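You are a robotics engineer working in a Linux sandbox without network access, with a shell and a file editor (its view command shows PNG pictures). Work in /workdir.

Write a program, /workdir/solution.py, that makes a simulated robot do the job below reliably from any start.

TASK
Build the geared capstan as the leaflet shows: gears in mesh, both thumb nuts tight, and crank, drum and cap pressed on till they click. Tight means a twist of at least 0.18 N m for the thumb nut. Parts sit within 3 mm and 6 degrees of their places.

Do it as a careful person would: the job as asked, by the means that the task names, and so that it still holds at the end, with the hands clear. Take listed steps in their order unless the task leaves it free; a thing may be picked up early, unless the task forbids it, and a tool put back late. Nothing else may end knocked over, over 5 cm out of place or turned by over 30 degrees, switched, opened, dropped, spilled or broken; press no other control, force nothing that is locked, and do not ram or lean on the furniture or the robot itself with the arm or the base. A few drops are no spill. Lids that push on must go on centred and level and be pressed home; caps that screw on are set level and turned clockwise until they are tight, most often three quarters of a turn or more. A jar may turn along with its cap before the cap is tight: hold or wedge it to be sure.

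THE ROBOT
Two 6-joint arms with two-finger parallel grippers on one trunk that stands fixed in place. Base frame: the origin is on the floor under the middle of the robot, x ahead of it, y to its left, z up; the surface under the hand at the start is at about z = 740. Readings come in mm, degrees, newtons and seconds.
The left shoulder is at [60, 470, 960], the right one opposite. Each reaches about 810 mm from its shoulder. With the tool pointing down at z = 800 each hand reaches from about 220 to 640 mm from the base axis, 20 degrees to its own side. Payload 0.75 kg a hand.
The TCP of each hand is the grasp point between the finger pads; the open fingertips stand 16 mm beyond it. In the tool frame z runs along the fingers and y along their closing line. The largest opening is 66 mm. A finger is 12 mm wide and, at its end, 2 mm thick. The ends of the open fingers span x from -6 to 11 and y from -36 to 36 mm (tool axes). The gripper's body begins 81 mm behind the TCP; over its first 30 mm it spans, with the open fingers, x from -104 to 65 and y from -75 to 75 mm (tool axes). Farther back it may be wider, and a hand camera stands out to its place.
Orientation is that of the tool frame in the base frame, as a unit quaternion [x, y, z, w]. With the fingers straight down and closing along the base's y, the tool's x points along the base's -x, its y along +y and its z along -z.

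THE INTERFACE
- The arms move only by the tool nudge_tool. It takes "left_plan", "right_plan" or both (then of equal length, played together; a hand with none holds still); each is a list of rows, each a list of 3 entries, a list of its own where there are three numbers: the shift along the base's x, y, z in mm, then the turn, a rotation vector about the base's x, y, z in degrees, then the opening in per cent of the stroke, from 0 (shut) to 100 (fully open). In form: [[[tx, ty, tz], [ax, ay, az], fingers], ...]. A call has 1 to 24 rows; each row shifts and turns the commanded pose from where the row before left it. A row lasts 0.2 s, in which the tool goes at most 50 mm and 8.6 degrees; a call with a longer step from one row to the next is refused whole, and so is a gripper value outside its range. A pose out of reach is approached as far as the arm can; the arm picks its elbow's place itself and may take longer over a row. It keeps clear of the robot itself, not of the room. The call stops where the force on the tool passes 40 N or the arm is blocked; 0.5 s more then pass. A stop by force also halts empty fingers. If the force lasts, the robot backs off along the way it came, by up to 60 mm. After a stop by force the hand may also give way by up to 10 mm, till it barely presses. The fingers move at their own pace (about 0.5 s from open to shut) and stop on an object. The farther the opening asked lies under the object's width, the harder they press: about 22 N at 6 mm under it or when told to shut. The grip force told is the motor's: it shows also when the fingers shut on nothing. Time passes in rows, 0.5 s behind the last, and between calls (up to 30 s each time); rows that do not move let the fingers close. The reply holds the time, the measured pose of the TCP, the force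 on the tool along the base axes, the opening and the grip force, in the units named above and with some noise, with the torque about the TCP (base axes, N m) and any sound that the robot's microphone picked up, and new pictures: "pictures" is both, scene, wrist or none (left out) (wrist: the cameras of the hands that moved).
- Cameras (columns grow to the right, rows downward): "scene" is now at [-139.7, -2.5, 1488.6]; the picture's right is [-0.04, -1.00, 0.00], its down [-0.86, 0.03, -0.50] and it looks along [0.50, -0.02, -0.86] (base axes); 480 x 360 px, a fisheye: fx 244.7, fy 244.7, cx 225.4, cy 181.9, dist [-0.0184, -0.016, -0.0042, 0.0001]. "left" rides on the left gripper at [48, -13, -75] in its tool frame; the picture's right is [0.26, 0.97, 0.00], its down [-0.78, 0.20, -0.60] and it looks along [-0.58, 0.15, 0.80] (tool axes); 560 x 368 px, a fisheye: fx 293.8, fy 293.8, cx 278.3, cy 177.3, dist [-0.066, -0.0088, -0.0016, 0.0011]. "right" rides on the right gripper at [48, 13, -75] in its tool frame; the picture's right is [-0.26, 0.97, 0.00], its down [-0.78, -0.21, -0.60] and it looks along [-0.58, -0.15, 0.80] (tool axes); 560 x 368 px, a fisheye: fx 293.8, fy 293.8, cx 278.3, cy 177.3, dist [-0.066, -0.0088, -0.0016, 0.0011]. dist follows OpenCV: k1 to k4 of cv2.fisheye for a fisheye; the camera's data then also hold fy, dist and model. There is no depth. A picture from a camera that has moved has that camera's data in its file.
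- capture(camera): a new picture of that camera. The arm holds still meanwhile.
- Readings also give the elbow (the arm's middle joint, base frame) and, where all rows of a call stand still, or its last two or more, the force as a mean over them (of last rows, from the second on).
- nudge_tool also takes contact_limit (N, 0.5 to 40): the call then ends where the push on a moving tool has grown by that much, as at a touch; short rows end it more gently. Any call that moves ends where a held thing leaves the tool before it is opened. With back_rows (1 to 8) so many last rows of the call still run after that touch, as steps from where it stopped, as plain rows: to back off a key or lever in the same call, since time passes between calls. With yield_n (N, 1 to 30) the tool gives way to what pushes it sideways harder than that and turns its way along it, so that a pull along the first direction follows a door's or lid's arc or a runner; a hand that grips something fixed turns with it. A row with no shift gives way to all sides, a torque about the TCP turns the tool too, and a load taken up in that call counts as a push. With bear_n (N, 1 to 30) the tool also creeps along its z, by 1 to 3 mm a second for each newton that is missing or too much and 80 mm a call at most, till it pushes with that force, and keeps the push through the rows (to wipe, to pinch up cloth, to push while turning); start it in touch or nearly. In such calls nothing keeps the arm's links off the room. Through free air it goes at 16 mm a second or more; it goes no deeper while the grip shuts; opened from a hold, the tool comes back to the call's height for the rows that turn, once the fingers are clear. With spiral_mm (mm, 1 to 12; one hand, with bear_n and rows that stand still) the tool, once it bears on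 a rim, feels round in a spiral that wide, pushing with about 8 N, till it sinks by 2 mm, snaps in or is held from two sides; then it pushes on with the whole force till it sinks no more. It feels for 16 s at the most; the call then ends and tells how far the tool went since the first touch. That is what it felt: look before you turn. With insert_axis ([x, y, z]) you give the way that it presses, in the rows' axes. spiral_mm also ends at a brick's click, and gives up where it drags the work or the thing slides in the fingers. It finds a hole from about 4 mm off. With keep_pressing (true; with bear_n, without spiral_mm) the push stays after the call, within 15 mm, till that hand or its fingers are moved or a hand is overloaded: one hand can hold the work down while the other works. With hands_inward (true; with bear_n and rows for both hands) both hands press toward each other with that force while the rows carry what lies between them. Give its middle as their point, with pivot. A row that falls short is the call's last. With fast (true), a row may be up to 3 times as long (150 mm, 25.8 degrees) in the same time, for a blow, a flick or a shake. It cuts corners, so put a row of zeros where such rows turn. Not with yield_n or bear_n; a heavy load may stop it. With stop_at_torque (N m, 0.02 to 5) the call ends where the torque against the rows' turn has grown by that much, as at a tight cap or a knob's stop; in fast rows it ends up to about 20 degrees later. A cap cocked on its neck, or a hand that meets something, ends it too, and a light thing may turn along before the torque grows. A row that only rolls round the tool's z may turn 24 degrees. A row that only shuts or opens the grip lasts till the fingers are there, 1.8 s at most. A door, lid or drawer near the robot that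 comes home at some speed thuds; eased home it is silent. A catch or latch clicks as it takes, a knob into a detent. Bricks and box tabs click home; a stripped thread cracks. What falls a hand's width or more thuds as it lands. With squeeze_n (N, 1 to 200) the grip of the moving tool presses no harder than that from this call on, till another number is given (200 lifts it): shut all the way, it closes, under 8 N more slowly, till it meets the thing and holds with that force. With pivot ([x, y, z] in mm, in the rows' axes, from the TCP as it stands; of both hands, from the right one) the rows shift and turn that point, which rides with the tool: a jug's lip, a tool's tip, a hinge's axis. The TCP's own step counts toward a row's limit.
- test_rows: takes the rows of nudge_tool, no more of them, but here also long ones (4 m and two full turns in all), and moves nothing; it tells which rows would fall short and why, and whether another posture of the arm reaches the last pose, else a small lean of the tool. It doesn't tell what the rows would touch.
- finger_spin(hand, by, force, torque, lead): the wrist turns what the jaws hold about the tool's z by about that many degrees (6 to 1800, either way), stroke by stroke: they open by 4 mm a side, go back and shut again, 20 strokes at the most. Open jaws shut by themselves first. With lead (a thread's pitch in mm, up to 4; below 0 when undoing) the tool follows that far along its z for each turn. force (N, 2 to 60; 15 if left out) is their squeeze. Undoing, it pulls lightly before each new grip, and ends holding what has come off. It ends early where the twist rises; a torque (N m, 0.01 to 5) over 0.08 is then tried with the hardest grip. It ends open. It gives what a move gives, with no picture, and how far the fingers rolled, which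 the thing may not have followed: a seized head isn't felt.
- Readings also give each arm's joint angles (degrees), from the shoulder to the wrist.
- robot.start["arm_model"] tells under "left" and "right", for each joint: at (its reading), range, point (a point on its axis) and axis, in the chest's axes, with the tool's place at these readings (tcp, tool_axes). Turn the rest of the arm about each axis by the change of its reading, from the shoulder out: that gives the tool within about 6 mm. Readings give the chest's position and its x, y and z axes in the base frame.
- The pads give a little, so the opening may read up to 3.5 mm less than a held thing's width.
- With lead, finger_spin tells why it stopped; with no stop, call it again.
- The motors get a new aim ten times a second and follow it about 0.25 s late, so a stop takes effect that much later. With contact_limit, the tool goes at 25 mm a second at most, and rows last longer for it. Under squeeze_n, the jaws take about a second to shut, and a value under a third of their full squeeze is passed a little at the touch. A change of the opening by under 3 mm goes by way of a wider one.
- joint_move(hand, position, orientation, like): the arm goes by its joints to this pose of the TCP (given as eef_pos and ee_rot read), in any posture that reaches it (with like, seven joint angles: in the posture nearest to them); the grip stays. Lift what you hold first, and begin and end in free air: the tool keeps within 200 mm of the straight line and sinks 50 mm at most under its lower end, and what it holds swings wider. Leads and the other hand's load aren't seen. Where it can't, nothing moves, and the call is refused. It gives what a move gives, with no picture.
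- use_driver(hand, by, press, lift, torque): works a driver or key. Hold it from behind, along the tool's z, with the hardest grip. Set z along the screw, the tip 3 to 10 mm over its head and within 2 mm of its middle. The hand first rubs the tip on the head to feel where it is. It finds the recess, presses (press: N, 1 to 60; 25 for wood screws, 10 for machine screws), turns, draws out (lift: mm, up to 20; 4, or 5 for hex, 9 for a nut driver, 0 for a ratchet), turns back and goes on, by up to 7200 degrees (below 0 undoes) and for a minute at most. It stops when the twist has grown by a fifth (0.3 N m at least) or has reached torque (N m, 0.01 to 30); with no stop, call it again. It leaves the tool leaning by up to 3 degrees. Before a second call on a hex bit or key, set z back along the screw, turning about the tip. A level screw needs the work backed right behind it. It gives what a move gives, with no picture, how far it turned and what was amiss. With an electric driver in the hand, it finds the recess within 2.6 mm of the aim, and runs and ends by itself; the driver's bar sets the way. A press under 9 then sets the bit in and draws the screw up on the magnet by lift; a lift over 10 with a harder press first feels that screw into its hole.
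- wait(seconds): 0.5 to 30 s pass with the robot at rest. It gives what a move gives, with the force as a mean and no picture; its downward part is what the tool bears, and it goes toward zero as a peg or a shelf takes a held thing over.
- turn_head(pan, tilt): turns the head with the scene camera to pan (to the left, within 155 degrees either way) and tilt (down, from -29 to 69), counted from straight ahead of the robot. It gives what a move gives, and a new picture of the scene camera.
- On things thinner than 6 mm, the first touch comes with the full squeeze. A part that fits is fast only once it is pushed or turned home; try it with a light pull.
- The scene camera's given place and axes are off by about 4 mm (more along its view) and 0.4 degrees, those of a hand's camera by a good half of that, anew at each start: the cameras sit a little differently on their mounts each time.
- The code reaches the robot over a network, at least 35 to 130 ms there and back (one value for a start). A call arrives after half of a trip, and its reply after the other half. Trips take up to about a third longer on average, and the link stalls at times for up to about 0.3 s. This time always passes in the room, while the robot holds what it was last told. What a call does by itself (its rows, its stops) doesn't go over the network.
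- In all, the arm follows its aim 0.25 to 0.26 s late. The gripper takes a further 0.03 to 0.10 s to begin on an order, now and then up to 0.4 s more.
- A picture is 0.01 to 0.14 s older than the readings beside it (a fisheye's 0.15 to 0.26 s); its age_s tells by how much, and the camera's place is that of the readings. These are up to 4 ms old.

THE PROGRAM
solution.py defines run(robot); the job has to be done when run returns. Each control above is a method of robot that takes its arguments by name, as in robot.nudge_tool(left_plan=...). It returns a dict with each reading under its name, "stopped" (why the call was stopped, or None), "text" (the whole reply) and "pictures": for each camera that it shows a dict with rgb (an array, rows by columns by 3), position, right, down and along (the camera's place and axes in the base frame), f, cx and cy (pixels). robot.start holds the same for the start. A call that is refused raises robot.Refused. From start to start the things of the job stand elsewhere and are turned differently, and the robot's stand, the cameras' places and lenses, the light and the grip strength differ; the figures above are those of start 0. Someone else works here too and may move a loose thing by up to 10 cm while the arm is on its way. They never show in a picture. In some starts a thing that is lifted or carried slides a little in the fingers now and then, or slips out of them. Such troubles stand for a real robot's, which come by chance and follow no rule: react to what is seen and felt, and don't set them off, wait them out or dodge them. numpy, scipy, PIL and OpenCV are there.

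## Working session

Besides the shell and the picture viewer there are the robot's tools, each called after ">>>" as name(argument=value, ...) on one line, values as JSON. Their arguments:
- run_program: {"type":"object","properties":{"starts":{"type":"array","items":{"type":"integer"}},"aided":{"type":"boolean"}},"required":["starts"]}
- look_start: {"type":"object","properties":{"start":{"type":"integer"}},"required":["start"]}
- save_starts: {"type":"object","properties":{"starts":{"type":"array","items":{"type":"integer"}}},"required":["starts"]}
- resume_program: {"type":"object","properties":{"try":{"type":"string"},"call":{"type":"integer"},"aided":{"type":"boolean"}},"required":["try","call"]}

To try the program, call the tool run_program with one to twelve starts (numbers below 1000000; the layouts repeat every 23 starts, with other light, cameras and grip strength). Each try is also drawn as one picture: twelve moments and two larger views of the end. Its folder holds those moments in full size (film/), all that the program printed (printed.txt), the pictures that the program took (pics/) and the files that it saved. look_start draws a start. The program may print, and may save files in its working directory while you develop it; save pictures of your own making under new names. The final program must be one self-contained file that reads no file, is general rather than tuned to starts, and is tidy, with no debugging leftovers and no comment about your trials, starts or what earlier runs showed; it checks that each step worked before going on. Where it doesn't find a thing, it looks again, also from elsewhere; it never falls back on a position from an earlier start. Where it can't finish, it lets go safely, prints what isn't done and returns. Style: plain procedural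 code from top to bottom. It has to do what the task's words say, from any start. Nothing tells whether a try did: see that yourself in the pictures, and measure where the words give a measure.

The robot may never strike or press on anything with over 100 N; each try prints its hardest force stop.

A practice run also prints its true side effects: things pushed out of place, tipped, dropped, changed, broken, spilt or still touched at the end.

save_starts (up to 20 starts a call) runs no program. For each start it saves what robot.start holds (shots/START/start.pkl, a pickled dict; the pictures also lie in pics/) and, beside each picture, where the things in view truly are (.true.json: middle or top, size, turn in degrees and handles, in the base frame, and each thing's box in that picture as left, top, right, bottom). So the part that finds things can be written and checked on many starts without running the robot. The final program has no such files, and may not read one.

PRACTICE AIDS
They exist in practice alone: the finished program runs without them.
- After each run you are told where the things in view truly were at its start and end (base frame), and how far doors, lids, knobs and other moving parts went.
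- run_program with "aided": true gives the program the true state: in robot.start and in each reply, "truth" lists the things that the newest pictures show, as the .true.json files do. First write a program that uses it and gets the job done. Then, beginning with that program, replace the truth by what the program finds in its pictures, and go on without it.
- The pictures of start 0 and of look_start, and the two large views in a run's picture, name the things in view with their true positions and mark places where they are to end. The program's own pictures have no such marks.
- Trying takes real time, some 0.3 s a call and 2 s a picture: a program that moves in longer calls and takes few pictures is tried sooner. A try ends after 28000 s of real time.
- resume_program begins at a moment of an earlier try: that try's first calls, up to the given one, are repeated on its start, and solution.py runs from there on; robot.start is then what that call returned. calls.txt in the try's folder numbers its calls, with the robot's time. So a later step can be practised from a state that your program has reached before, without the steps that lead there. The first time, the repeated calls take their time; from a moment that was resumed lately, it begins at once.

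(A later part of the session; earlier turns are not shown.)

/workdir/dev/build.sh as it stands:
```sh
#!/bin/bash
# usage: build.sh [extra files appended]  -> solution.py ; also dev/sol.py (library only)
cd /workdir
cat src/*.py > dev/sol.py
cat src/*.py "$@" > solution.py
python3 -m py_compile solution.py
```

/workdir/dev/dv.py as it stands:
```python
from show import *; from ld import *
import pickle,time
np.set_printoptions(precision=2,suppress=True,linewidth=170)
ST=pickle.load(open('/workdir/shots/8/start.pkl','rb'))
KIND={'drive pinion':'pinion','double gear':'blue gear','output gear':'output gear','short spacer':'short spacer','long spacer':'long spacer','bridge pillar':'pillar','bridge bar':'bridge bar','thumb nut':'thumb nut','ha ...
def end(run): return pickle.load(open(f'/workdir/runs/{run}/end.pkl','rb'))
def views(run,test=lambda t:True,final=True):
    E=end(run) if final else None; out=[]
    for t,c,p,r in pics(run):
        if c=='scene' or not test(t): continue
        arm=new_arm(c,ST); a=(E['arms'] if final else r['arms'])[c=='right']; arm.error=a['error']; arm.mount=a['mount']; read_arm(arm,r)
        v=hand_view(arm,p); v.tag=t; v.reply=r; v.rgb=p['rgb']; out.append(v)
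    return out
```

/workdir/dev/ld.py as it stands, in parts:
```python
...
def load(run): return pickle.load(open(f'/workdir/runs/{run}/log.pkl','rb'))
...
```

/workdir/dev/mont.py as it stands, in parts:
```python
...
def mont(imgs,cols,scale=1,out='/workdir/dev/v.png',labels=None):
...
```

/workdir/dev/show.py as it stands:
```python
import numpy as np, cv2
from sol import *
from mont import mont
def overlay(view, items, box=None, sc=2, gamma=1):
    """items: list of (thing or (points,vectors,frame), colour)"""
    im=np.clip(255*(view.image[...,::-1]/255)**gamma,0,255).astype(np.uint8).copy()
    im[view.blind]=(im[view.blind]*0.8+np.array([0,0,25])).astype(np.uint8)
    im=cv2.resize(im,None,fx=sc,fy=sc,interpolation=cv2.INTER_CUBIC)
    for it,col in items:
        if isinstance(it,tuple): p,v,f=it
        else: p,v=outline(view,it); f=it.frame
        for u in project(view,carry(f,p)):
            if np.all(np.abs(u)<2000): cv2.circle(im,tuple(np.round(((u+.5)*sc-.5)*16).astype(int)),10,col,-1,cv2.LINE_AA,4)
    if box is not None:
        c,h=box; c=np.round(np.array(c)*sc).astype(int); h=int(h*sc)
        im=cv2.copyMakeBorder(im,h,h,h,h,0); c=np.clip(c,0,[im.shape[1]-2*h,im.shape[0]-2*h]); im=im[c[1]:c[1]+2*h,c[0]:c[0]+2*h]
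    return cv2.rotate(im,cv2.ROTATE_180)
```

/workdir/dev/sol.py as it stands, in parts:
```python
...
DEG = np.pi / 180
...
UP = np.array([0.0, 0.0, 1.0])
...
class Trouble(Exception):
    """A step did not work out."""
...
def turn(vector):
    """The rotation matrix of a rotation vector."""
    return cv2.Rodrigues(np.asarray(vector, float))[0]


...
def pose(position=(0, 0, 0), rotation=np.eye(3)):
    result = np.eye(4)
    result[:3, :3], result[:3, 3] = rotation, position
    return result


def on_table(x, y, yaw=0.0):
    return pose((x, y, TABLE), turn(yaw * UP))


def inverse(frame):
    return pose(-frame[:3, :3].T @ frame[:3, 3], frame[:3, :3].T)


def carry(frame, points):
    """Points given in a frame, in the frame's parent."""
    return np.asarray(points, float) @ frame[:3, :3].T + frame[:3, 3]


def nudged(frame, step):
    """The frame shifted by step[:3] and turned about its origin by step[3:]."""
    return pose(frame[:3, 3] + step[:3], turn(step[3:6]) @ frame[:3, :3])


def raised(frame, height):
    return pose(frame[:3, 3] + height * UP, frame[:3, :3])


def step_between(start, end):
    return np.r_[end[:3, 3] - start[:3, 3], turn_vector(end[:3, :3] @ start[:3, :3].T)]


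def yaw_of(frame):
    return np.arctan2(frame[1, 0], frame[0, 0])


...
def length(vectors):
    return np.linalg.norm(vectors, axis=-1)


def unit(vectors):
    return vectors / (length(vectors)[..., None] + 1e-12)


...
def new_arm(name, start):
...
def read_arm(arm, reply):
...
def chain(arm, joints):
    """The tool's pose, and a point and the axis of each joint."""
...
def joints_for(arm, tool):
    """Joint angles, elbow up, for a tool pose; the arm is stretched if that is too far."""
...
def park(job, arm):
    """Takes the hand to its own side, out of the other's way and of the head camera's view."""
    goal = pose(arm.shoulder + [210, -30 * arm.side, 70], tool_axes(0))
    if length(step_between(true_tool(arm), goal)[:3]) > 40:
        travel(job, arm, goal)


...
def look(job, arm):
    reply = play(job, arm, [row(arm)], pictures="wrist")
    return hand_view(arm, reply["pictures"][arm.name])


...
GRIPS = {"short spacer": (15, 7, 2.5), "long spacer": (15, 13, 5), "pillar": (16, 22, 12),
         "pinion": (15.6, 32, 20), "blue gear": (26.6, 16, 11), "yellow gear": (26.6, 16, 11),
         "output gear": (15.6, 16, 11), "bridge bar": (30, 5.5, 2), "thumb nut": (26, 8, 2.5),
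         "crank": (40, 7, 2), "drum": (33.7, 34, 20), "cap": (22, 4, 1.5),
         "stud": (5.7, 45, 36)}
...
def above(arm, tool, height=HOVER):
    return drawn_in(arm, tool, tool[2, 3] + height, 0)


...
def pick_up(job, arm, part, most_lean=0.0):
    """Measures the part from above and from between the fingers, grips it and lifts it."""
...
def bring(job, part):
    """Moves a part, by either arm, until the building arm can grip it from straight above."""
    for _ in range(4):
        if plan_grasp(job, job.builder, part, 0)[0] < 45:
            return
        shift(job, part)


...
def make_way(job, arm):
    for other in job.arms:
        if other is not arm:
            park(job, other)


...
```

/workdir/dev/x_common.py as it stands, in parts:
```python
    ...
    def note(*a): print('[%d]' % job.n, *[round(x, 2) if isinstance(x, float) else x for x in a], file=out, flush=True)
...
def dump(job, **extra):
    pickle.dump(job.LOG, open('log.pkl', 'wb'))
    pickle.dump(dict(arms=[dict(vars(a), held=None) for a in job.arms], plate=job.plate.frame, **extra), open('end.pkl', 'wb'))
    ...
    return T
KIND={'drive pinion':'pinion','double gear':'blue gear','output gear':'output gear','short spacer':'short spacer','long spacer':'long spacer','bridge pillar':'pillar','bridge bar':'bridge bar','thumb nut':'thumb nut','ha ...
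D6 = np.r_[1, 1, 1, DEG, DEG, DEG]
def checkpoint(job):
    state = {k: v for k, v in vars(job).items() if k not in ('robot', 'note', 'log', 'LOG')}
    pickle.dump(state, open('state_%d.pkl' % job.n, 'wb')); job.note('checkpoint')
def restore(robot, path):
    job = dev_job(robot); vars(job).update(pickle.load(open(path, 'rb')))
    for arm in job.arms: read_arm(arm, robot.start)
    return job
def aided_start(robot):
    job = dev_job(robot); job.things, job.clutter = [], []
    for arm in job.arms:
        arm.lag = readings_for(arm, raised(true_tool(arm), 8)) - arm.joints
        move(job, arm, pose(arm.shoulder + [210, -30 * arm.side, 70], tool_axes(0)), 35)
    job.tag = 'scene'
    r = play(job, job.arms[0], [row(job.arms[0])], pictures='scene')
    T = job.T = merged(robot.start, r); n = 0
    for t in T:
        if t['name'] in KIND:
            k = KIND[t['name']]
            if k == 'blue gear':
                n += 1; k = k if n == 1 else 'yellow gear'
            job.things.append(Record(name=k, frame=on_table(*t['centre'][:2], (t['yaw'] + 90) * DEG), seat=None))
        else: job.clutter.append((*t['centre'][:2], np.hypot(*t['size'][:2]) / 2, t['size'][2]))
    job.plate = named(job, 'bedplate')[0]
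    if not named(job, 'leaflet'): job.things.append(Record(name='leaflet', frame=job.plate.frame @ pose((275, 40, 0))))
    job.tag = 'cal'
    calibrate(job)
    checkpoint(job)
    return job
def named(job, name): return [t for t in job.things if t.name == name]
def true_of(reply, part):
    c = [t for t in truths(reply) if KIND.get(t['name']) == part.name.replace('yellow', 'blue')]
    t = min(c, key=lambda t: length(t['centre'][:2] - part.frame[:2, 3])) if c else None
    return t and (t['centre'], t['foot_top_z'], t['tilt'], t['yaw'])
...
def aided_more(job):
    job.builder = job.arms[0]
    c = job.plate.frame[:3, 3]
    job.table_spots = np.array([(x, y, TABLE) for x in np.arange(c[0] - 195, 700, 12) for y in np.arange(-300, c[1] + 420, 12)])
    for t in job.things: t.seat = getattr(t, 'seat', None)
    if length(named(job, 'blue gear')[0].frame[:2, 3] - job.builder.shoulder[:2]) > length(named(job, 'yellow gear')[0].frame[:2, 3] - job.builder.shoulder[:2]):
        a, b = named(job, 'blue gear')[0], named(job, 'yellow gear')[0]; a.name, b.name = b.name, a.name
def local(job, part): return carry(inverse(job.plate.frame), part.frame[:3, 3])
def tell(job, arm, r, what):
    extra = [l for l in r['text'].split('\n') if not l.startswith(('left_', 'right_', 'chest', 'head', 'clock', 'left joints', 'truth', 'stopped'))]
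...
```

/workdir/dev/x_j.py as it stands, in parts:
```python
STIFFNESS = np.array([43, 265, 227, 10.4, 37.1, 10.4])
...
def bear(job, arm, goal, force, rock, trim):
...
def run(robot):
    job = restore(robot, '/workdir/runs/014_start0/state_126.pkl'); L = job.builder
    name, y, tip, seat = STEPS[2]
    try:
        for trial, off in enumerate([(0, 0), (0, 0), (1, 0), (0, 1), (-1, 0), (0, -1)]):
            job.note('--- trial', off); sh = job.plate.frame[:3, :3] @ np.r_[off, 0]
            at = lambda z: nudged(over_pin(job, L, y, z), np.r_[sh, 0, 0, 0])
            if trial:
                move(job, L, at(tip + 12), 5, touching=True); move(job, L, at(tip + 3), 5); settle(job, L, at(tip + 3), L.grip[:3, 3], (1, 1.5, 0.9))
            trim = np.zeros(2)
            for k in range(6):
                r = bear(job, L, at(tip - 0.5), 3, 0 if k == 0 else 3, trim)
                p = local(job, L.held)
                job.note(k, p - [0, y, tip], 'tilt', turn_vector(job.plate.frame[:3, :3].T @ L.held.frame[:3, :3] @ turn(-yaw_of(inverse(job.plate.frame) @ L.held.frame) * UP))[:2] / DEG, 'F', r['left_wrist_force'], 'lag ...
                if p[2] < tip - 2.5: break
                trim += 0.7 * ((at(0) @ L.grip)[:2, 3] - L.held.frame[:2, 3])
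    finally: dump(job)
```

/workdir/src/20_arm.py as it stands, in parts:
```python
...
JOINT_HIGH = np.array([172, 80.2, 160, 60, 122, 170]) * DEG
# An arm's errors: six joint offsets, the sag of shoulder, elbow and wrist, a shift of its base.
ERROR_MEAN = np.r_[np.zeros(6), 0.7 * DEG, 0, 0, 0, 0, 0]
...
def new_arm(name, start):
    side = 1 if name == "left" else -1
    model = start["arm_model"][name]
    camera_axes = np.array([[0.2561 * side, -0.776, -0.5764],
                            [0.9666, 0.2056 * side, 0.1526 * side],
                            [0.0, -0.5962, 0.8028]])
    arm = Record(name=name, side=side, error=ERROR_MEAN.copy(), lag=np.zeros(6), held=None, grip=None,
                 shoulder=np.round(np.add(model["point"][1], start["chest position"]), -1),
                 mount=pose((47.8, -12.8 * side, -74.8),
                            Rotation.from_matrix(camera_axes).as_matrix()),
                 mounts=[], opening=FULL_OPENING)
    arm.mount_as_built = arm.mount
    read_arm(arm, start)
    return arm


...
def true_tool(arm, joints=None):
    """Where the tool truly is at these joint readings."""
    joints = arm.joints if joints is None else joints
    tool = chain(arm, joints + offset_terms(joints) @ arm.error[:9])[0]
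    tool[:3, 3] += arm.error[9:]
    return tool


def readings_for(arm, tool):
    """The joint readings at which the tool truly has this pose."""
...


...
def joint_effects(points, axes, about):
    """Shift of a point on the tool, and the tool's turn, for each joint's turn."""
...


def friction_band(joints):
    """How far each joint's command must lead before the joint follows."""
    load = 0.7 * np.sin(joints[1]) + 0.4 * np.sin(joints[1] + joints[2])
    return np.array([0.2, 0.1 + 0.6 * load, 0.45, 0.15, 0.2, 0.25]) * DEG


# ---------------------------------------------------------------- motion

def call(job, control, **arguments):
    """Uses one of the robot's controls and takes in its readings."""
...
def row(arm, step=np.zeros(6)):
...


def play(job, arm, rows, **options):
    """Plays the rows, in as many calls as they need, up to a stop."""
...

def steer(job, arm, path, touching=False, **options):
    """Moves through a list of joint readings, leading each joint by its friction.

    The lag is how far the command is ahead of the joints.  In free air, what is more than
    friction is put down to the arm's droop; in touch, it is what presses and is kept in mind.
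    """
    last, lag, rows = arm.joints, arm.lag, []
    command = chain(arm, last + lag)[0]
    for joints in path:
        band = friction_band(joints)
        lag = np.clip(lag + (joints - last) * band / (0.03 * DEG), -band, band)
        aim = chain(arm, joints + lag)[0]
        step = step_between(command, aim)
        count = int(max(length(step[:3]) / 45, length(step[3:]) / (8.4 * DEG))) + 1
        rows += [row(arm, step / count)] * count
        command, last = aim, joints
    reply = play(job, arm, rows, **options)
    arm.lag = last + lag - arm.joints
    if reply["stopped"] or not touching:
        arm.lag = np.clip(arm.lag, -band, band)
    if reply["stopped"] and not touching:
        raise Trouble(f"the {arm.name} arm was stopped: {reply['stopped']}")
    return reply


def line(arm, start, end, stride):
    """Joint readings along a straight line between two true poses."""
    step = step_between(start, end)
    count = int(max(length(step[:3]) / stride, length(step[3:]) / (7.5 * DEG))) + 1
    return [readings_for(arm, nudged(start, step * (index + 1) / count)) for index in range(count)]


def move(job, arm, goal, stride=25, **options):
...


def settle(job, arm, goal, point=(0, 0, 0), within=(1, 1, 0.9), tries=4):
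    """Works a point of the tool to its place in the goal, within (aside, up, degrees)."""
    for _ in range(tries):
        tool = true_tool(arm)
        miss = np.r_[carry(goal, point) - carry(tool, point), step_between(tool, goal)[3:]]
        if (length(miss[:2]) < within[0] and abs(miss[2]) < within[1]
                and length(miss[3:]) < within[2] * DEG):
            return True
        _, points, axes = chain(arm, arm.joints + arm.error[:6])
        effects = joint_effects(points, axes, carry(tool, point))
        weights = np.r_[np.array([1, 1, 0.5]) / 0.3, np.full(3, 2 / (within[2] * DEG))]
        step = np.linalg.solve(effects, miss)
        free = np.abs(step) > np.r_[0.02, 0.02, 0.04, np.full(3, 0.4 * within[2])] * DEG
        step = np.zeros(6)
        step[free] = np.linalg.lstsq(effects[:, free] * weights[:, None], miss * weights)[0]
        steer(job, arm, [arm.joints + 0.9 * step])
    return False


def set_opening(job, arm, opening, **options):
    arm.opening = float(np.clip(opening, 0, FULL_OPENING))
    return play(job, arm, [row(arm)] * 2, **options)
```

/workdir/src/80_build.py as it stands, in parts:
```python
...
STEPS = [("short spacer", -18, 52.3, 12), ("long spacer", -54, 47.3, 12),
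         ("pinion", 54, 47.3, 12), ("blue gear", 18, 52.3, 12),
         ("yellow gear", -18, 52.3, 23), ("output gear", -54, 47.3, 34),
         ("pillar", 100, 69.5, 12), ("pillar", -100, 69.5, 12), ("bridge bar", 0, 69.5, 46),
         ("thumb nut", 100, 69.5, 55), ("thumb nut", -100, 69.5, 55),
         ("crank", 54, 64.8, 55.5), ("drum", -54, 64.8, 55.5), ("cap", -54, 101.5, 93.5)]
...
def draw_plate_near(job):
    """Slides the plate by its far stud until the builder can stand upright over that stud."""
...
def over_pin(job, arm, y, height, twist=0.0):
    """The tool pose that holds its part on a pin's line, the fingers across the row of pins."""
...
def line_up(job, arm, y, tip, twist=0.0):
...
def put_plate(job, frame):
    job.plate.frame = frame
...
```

```bash
cd /workdir/dev; python3 - <<'E'
from dv import *
L=load('014_start0')
for t,r in L[28:]:
    a=r['arguments']; print(r['n'],len(a['left_plan']),np.round(np.sum([x[0]+x[1] for x in a['left_plan']],0),1),r['left_eef_pos'],r['left_joint angles'],r['left_wrist_force'],r['left_width'],r['stopped'], r['arms'][0]['lag']/DEG)
print([l for l in L[-4][1]['text'].split('\n') if not l.startswith(('right','left_'))][:8])
print(L[-1][1]['arms'][0]['error'][:9]/DEG)
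V=views('014_start0'); mont([overlay(v,[],sc=1) for v in V[-2:]],2)
print(ST['arm_model']['left']['range'])
E
```

```text
134 15 [114.3 -78.4 -55.7 -14.1 -10.6  82.7] [563.8, 80.7, 809.1] [40.2, 62.9, 0.0, 35.2, -8.7, 69.0, 25.1] [2.8, -1.7, 3.7] 46.8 None [ 0.01 -0.61 -0.45 -0.15  0.2  -0.14]
135 1 [0. 0. 0. 0. 0. 0.] [563.6, 80.4, 808.4] [40.3, 62.9, 0.0, 35.3, -8.7, 68.9, 25.1] [3.0, -1.0, 3.5] 46.8 None [ 0.03 -0.74  0.45 -0.15 -0.2   0.25]
136 2 [ -4.5  -3.8 -18.5  -2.4  -0.1  -8.7] [550.9, 76.5, 770.7] [40.1, 62.0, 0.0, 44.3, -4.8, 59.8, 16.2] [17.4, -15.1, -6.0] 46.8 None [ 0.03 -0.74  0.45 -0.15 -0.2   0.25]
137 1 [  5.4  -0.  -14.   -0.7  -0.6  -0.3] [556.9, 73.8, 770.4] [39.8, 62.5, 0.0, 43.6, -4.4, 58.4, 15.3] [-8.9, 6.2, 2.5] 46.8 None [ 0.2  -0.73  0.03 -0.15 -0.09  0.25]
138 1 [ 1.5  0.7  0.3 -0.1 -0.1  0.1] [559.4, 75.0, 770.7] [39.5, 62.5, 0.0, 43.6, -4.2, 58.1, 15.0] [-6.8, 5.2, 2.2] 46.8 None [ 0.2   0.71 -0.28 -0.01 -0.2  -0.03]
139 1 [-1.7 -2.4 10.9 -0.1 -0.6  0.1] [559.4, 76.9, 769.8] [39.5, 62.5, 0.0, 43.8, -4.8, 58.2, 15.6] [16.1, -12.4, -3.8] 46.8 None [-0.    0.71 -0.3   0.15 -0.03 -0.25]
140 1 [-1.3 -1.7  0.1 -0.  -0.  -0.2] [558.9, 76.8, 769.8] [39.6, 62.5, 0.0, 43.8, -4.9, 58.3, 15.8] [1.7, -0.5, -2.9] 46.8 None [-0.2  -0.73  0.45 -0.03 -0.15 -0.25]
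141 1 [ 0.3 -2.6 -4.  -0.1 -0.1 -0.2] [562.1, 73.3, 777.0] [39.6, 62.5, 0.0, 42.5, -4.9, 58.7, 15.8] [-15.5, 12.8, 2.0] 46.8 None [-0.2  -0.73  0.45 -0.13 -0.2   0.08]
142 1 [0. 0. 0. 0. 0. 0.] [562.0, 73.0, 777.1] [39.6, 62.5, 0.0, 42.4, -4.9, 58.7, 15.8] [-15.4, 13.4, 2.0] 46.8 None [-0.2   0.22  0.45 -0.07 -0.2   0.01]
143 2 [0. 0. 0. 0. 0. 0.] [563.3, 71.2, 779.6] [39.7, 62.4, 0.0, 42.4, -5.0, 58.3, 15.8] [2.5, 0.2, 1.4] 0.0 None [-0.2   0.22  0.45 -0.07 -0.2   0.01]
['clock: 259.3', "left joints allow a turn about the tool's z of: [190.0, -160.0]", 'chest position: [0.0, -0.1, 960.1]', 'chest axes: [[1.0, 0.0, 0.0], [0.0, 1.0, 0.0], [0.0, 0.0, 1.0]]', 'head pan, tilt: [-2.1, 59.9]']
[-0.66 -0.5   0.33  0.26  0.21 -1.69  0.39 -0.12  0.03]
[[-175.0, 175.0], [-104.0, 70.0], [0.0, 0.0], [2.0, 178.0], [-175.0, 175.0], [-105.0, 126.0], [-175.0, 175.0]]
```

View /workdir/dev/v.png

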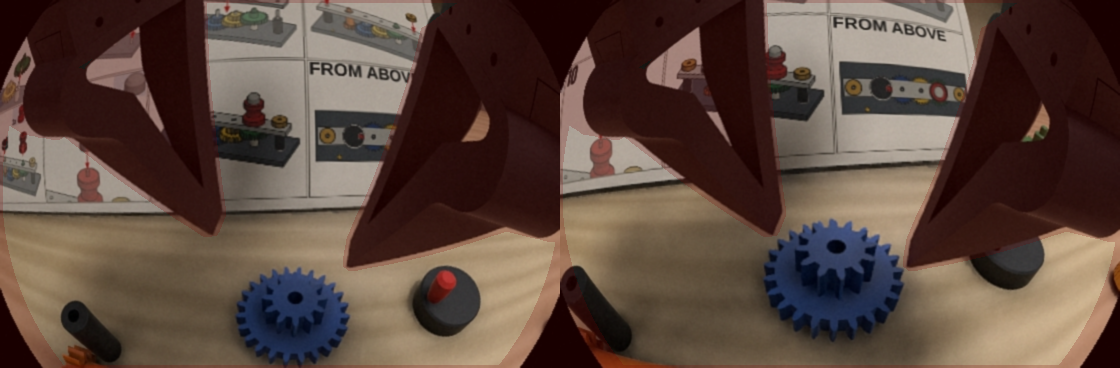

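```bash
cd /workdir/dev; cat > play.py <<'E'
from dv import *
def paths(run, h, upto=10**9):
    """list of (rows of cumulative pose, joints after) ; command relative to unknown initial offset"""
    L=load(run); arm=new_arm(h,ST)
    s=json.load(open(f'/workdir/runs/{run}/pics/000_{h}.json')) if 0 else None
    out=[]; first=None
    for t,r in L:
        if r['n']>upto or 'clock' not in r: break
        a=r['arguments']
        if r['control']!='nudge_tool' or r['stopped'] or 'bear_n' in a: break
        read_arm(arm,r); st=np.array([x[0]+list(np.radians(x[1])) for x in a.get(h+'_plan',[])]).reshape(-1,6)
        out.append((t,st,arm.joints.copy()))
    return arm,out
import json
def loads(q):
    up,fo,ha=np.sin(q[...,1]),np.sin(q[...,1]+q[...,2]),np.sin(q[...,1]+q[...,2]+q[...,4])
    return up,fo,ha
def commands(arm,out,off):
    # anchor: after first moving call, cmd = reading + off
    k=[i for i,o in enumerate(out) if len(o[1])][0]
    c=nudged(chain(arm,out[k][2])[0],off); Q=[]
    for t,st,q in out[k+1:]:
        qs=[]
        for s in st: c=nudged(c,s); qs.append(joints_for(arm,c))
        Q.append((t,np.array(qs).reshape(-1,6),q))
    return out[k][2],Q
RUNS=[('009_start0',99),('009_start6',99),('011_start2',99),('011_start9',99),('012_start0',999),('013_start0',59)]
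def model(q,x):
    up,fo,ha=loads(q); G=.7*up+.4*fo
    sag=np.array([0,x[0]*G,x[1]*fo,0,x[2]*ha,0]); band=np.array([x[3],x[4]+x[5]*abs(G),x[6]+x[7]*abs(fo),x[8],x[9],x[10]])
    return sag*DEG,band*DEG
def resid(q0,Q,x):
    R=[];q=q0
    for t,qs,qa in Q:
        if not len(qs) or t=='drag': q=qa; continue
        p=q.copy()
        for c in qs:
            sag,band=model(c,x); p=np.clip(p,c+sag-band,c+sag+band)
        R.append(np.r_[(qa-p)/DEG,np.abs(qa-q)/DEG,qa/DEG]); q=qa
    return np.array(R)
if __name__=='__main__':
  for run,n in RUNS:
    for h in ('left','right'):
        try: arm,out=paths(run,h,n)
        except Exception as e: print(run,e); continue
        if sum(len(o[1])>0 for o in out)<12: continue
        x0=np.r_[1.3,.45,.3,.2,.1,.6,.3,.15,.15,.2,.25]
        def f(z):
            q0,Q=commands(arm,out,z[:6]*np.r_[1,1,1,DEG,DEG,DEG]); return np.r_[resid(q0,Q,z[6:])[:,:6].ravel(),(z[6:]-x0)*.3]
        s=least_squares(f,np.r_[0,0,8,0,0,0,x0],loss='soft_l1',f_scale=.2,diff_step=1e-2,max_nfev=12)
        q0,Q=commands(arm,out,s.x[:6]*np.r_[1,1,1,DEG,DEG,DEG]); R=resid(q0,Q,s.x[6:])
        print(run,h,len(R),'off',s.x[:6],'sag',s.x[6:9],'band',s.x[9:],'\n     res80',np.percentile(np.abs(R[:,:6]),80,axis=0),'max',np.abs(R[:,:6]).max(0))
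E
time python3 play.py
```

```text
009_start0 left 30 off [-1.73 -0.24  2.89 -0.47 -0.68 -0.15] sag [ 1.58  0.86 -0.86] band [0.35 0.54 0.36 0.43 0.2  0.17 0.18 0.49] 
     res80 [0.16 0.18 0.29 0.21 0.38 0.2 ] max [0.3  0.23 0.46 0.61 0.75 0.36]
009_start0 right 29 off [-1.73  0.79  2.11  0.33 -0.72  0.43] sag [1.5  0.32 1.37] band [0.35 0.45 0.47 0.33 0.13 0.26 0.02 0.44] 
     res80 [0.21 0.17 0.16 0.15 0.21 0.26] max [0.33 0.37 0.8  0.34 0.61 0.44]
009_start6 left 30 off [-3.33  2.19  2.04 -0.39 -0.68 -0.13] sag [1.55 0.34 0.74] band [0.33 0.49 0.39 0.26 0.34 0.16 0.09 0.53] 
     res80 [0.12 0.19 0.25 0.14 0.21 0.21] max [0.33 0.39 0.57 0.38 0.46 0.45]
009_start6 right 31 off [-1.85 -0.98  2.79  0.39 -0.49  0.14] sag [1.42 0.66 0.2 ] band [0.36 0.46 0.42 0.41 0.09 0.02 0.26 0.45] 
     res80 [0.08 0.16 0.36 0.29 0.27 0.24] max [0.36 0.37 0.58 0.77 0.75 0.39]
011_start2 left 63 off [-1.13  1.29  1.97 -0.4  -0.18 -0.09] sag [1.47 0.55 0.45] band [0.39 0.28 0.63 0.39 0.16 0.19 0.23 0.39] 
     res80 [0.11 0.19 0.23 0.23 0.25 0.26] max [0.37 0.39 0.73 1.   0.64 0.8 ]
011_start2 right 34 off [-0.12 -0.4   2.9   0.16 -0.32  0.06] sag [ 1.37  0.86 -0.  ] band [ 0.3  -0.11  1.09  0.39  0.24  0.19  0.25  0.37] 
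     res80 [0.1  0.22 0.41 0.24 0.3  0.23] max [0.4  0.43 0.69 0.37 0.58 0.42]
011_start9 left 53 off [-1.34  2.69  1.21 -0.25 -0.69 -0.02] sag [1.47 0.66 0.23] band [ 0.32  0.33  0.59 -0.04  0.81  0.09  0.32  0.38] 
     res80 [0.14 0.24 0.39 0.19 0.33 0.24] max [0.57 0.56 0.77 0.54 0.53 0.67]
011_start9 right 44 off [-1.11 -0.94  4.36  0.32 -0.77  0.12] sag [1.77 0.38 0.29] band [ 0.31  0.23  0.76  0.63 -0.05  0.17  0.23  0.5 ] 
     res80 [0.11 0.2  0.4  0.24 0.26 0.22] max [0.3  0.82 1.57 0.51 0.68 0.49]
012_start0 left 77 off [-1.38 -0.16  1.29 -0.66 -0.83 -0.  ] sag [ 1.26  0.72 -0.51] band [0.34 0.35 0.54 0.23 0.41 0.22 0.24 0.32] 
     res80 [0.07 0.13 0.19 0.12 0.23 0.17] max [0.38 0.45 0.7  0.36 0.74 0.49]
012_start0 right 15 off [-0.61 -1.34  6.76  0.63 -0.71  0.07] sag [ 1.58  0.86 -1.32] band [ 0.11 -0.29  1.2   0.32  0.19  0.03  0.25  0.16] 
     res80 [0.16 0.18 0.23 0.09 0.32 0.25] max [0.2  0.71 1.23 0.35 0.57 0.4 ]
013_start0 left 32 off [-1.   -0.11  1.55 -0.54 -0.88 -0.05] sag [ 1.29  0.81 -0.03] band [0.3  0.41 0.46 0.23 0.26 0.19 0.21 0.44] 
     res80 [0.13 0.2  0.33 0.12 0.28 0.2 ] max [0.3  0.45 0.93 0.27 0.65 0.44]
013_start0 right 15 off [-2.29 -1.74  3.55  0.67 -0.68  0.27] sag [1.79 0.23 0.17] band [0.16 0.04 0.85 0.27 0.09 0.03 0.3  0.29] 
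     res80 [0.23 0.15 0.36 0.08 0.26 0.2 ] max [0.32 0.28 0.75 0.13 0.36 0.38]
real	0m28.844s
user	0m28.746s
sys	0m0.224s
```

```bash
cd /workdir; python3 - <<'E'
s=open('src/20_arm.py').read()
a=s.index('def friction_band'); b=s.index('# ---------------------------------------------------------------- motion')
s=s[:a]+'''def droop(joints):
    """How far gravity pulls each joint from its command."""
    upper, fore, hand = np.sin(np.cumsum(joints[[1, 2, 4]]))
    return np.array([0, 1.05 * upper + 0.6 * fore, 0.6 * fore, 0, 0.3 * hand, 0]) * DEG


def friction_band(joints):
    """How far each joint's command must lead before the joint follows."""
    return np.array([0.3, 0.32, 0.28, 0.16, 0.2, 0.36]) * DEG + np.abs(droop(joints)) / 3


'''+s[b:]
a=s.index('def steer'); b=s.index('def line(')
s=s[:a]+'''def steer(job, arm, path, touching=False, push=np.zeros(6), **options):
    """Moves through a list of joint readings, leading each joint by its friction and the push.

    The lag is how far the command is ahead of the joints.  In free air, most of what they miss
    is put down to the model and made up for from then on; in touch, it is what presses.
    """
    last, lag, rows = arm.joints, arm.lag, []
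    command = chain(arm, last + lag - droop(last))[0]
    for joints in path:
        band = friction_band(joints)
        lag = np.clip(lag + (joints - last) * band / (0.03 * DEG), -band, band)
        lag = np.where(push > 0, band + push, lag)
        aim = chain(arm, joints + lag - droop(joints))[0]
        step = step_between(command, aim)
        count = int(max(length(step[:3]) / 45, length(step[3:]) / (8.4 * DEG))) + 1
        rows += [row(arm, step / count)] * count
        command, last = aim, joints
    reply = play(job, arm, rows, **options)
    arm.lag = lag + (last - arm.joints) * (1 if touching else 0.3)
    if reply["stopped"]:
        arm.lag = droop(arm.joints)
        if not touching:
            raise Trouble(f"the {arm.name} arm was stopped: {reply['stopped']}")
    return reply


'''+s[b:]
s=s.replace('''    arm.mount_as_built = arm.mount
    read_arm(arm, start)
''','''    arm.mount_as_built = arm.mount
    read_arm(arm, start)
    arm.lag = 0.3 * droop(arm.joints)
''').replace("error=ERROR_MEAN.copy(), lag=np.zeros(6), held","error=ERROR_MEAN.copy(), held")
s=s.replace('''# An arm's errors:''','''STIFFNESS = np.array([43, 265, 227, 10, 37, 10]) * 1000.0  # N mm for each radian of lag
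# An arm's errors:''')
s=s.replace("steer(job, arm, [arm.joints + 0.9 * step])","steer(job, arm, [arm.joints + step])")
s=s.replace('''def set_opening(''','''def bear(job, arm, goal, force, aside=(0, 0), rock=0.0, twist=0.0):
    """Presses down at a pose by shoulder and elbow alone, which keeps the hand upright.

    The wrist shifts the fingertips aside, and rocks and twists them so that nothing sticks.
    """
    tool, points, axes = chain(arm, arm.joints + arm.error[:6])
    effects = joint_effects(points, axes, carry(tool, [0, 0, 25]))
    joints = readings_for(arm, goal)
    joints[3:5] += np.linalg.solve(effects[:2, 3:5], aside)
    phases = np.linspace(0, 2 * np.pi, 11 if rock or twist else 3)[1:]
    path = np.tile(joints, (len(phases), 1))
    path[:, 4] += rock / length(effects[:2, 4]) * np.sin(2 * phases)
    path[:, 5] += twist * np.sin(phases)
    push = -force * effects[2] / STIFFNESS * [0, 1, 1, 0, 0, 0]
    return steer(job, arm, path, touching=True, push=push)


def set_opening(''')
open('src/20_arm.py','w').write(s)
s=open('dev/x_common.py').read()
s=s.replace("        arm.lag = readings_for(arm, raised(true_tool(arm), 8)) - arm.joints\n","")
open('dev/x_common.py','w').write(s)
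s=open('src/80_build.py').read()
s+='''

def on_plate(job, thing):
    return inverse(job.plate.frame) @ thing.frame


def seek_pin(job, arm, y, tip, depth=2.5):
    """Feels for the pin with the held part, bearing lightly, until the part has sunk on it."""
    goal = over_pin(job, arm, y, tip - 0.5)
    aside, force = np.zeros(2), 3.5
    across = unit(np.cross(UP, goal[:3, 3] - arm.shoulder))[:2]
    for index, offset in enumerate((0, 0, 0, 0, 1.2, 1.2, -1.2, -1.2, 2.4, 2.4, -2.4, -2.4)):
        r = bear(job, arm, goal, force, aside + 2 * offset * across, rock=min(2.5 * index, 3 + abs(offset)))
        height = on_plate(job, arm.held)[2, 3]
        tell(job, arm, r, "seek")
        if height < tip - depth:
            return
        force = min(force + 1, 6)
        if height > tip - 1:
            aside += 0.7 * ((goal @ arm.grip)[:2, 3] + offset * across - arm.held.frame[:2, 3])
    raise Trouble(f"the {arm.held.name} does not find its pin")


def slide_down(job, arm, seat, twist=0.0):
    """Guides the held part down its pin, rocking and twisting it where it sticks."""
    start, stuck = true_tool(arm), 0
    foot = on_plate(job, arm.held)[:3, 3]
    start = over_pin(job, arm, foot[1], foot[2])
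    start[:3, 3] += foot[0] * job.plate.frame[:3, 0]
    height = foot[2]
    while height > seat + 1 and stuck < (6 if height > seat + 3 else 1):
        aim = max(height - (2 if stuck else 9), seat)
        r = bear(job, arm, raised(start, aim - foot[2]), 3 + stuck, rock=2.0 * (stuck > 0), twist=twist * stuck)
        tell(job, arm, r, "slide")
        before, height = height, on_plate(job, arm.held)[2, 3]
        stuck = stuck + 1 if before - height < 1.5 else 0
    return height < seat + 3
'''
open('src/80_build.py','w').write(s)
E
cat > dev/x_ins.py <<'E'
def fetch(job, part):
    L = job.builder
    for attempt in range(2):
        try:
            bring(job, part); make_way(job, L)
            pick_up(job, L, part); break
        except Lost as e:
            job.note('LOST', e); t = true_of(job.LOG[-1][1], part)
            if t is None:
                for a in job.arms: park(job, a)
                t = true_of(play(job, L, [row(L)], pictures='scene'), part)
            part.frame = on_table(*t[0][:2], (t[3] + 90) * DEG)
def run(robot):
    if 1: job = restore(robot, '/workdir/runs/014_start0/state_126.pkl')
    else:
        job = aided_start(robot); aided_more(job); job.step = 0
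    L = job.builder
    try:
        if job.step == 0 and not L.held: job.tag = 'drag'; draw_plate_near(job)
        while job.step < len(STEPS):
            name, y, tip, seat = STEPS[job.step]
            job.tag = name; job.note('=====', name)
            if not L.held:
                part = min([t for t in named(job, name) if t.seat is None], key=lambda t: length(t.frame[:3, 3] - L.shoulder))
                fetch(job, part)
                line_up(job, L, y, tip); checkpoint(job)
            part = L.held
            job.note('lined', local(job, part))
            seek_pin(job, L, y, tip)
            if name == 'thumb nut':
                checkpoint(job)
                r = call(job, 'finger_spin', hand='left', by=1800, torque=0.25, lead=1); tell(job, L, r, 'spin')
            else: job.note('down', slide_down(job, L, seat, 4 * DEG))
            if name in ('crank', 'drum', 'cap'):
                checkpoint(job)
                for f in (10, 15, 20, 25): tell(job, L, bear(job, L, true_tool(L), f), 'press')
            part.seat = inverse(job.plate.frame) @ part.frame; part.seat = pose((0, y, seat), turn(yaw_of(part.seat) * UP))
            move(job, L, true_tool(L), touching=True)
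            L.held = None; put_plate(job, job.plate.frame)
            r = set_opening(job, L, GRIPS[name][0] + 12); tell(job, L, r, 'open')
            move(job, L, above(L, true_tool(L)), 12)
            look(job, L); job.note(true_of(job.LOG[-1][1], part))
            job.step += 1; checkpoint(job)
    finally:
        dump(job)
E
dev/build.sh dev/x_common.py dev/x_ins.py
```

```text
(no output)
```

>>> resume_program(try="014_start0", call=126, aided=true)

```text
start 0: the program ran to its end; ended at 891 s after 370 calls; force stops 0; side effects: none; picture: runs/017_start0/film.png
truly, at the start (base frame, mm): drive pinion middle [499.0, 296.0, 766.0], turned 101.0 degrees; double gear middle [560.0, 74.0, 750.0], turned -122.0 degrees; double gear middle [338.0, -184.0, 750.0], turned -10.0 degrees; output gear middle [654.0, -129.0, 755.0], turned -44.0 degrees; short spacer middle [427.0, 482.0, 745.0], turned 41.0 degrees; long spacer middle [592.0, 168.0, 751.0], turned -11.0 degrees; bridge pillar middle [531.0, 165.0, 757.0], turned 109.0 degrees; bridge pillar middle [420.0, 258.0, 757.0], turned 25.0 degrees; bridge bar middle [290.0, 131.0, 744.0], turned -64.0 degrees; thumb nut middle [501.0, -101.0, 747.0], turned 5.0 degrees; thumb nut middle [390.0, -53.0, 747.0], turned 23.0 degrees; hand crank middle [557.0, -9.0, 754.0], turned 88.0 degrees; capstan drum middle [427.0, -213.0, 763.0], turned -134.0 degrees; drum cap middle [281.0, -68.0, 748.0], turned -72.0 degrees; capstan bedplate middle [445.0, 100.0, 775.0], turned -90.0 degrees; capstan leaflet middle [724.0, 166.0, 873.0], turned -87.0 degrees
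truly, at the end (base frame, mm): drive pinion middle [435.0, 162.0, 778.0], turned -116.0 degrees; double gear middle [429.0, 127.0, 762.0], turned 175.0 degrees; double gear middle [423.0, 91.0, 773.0], turned -84.0 degrees; output gear middle [416.0, 56.0, 789.0], turned -81.0 degrees; bridge pillar middle [408.0, 10.0, 769.0], turned 10.0 degrees; bridge bar middle [426.0, 109.0, 790.0], turned -100.0 degrees; thumb nut middle [408.0, 10.0, 808.0], turned -148.0 degrees; thumb nut middle [443.0, 207.0, 808.0], turned -174.0 degrees; hand crank middle [435.0, 162.0, 812.0], turned -27.0 degrees; capstan drum middle [416.0, 56.0, 820.0], turned -179.0 degrees; drum cap middle [416.0, 56.0, 844.0], turned -135.0 degrees; capstan bedplate middle [426.0, 109.0, 775.0], turned -100.0 degrees; steering servo middle [265.0, -450.0, 753.0], turned -82.0 degrees; launch motor middle [270.0, -361.0, 750.0], turned -96.0 degrees; trim weight middle [345.0, -465.0, 748.0], turned -95.0 degrees; launch battery middle [345.0, -370.0, 750.0], turned -86.0 degrees
```

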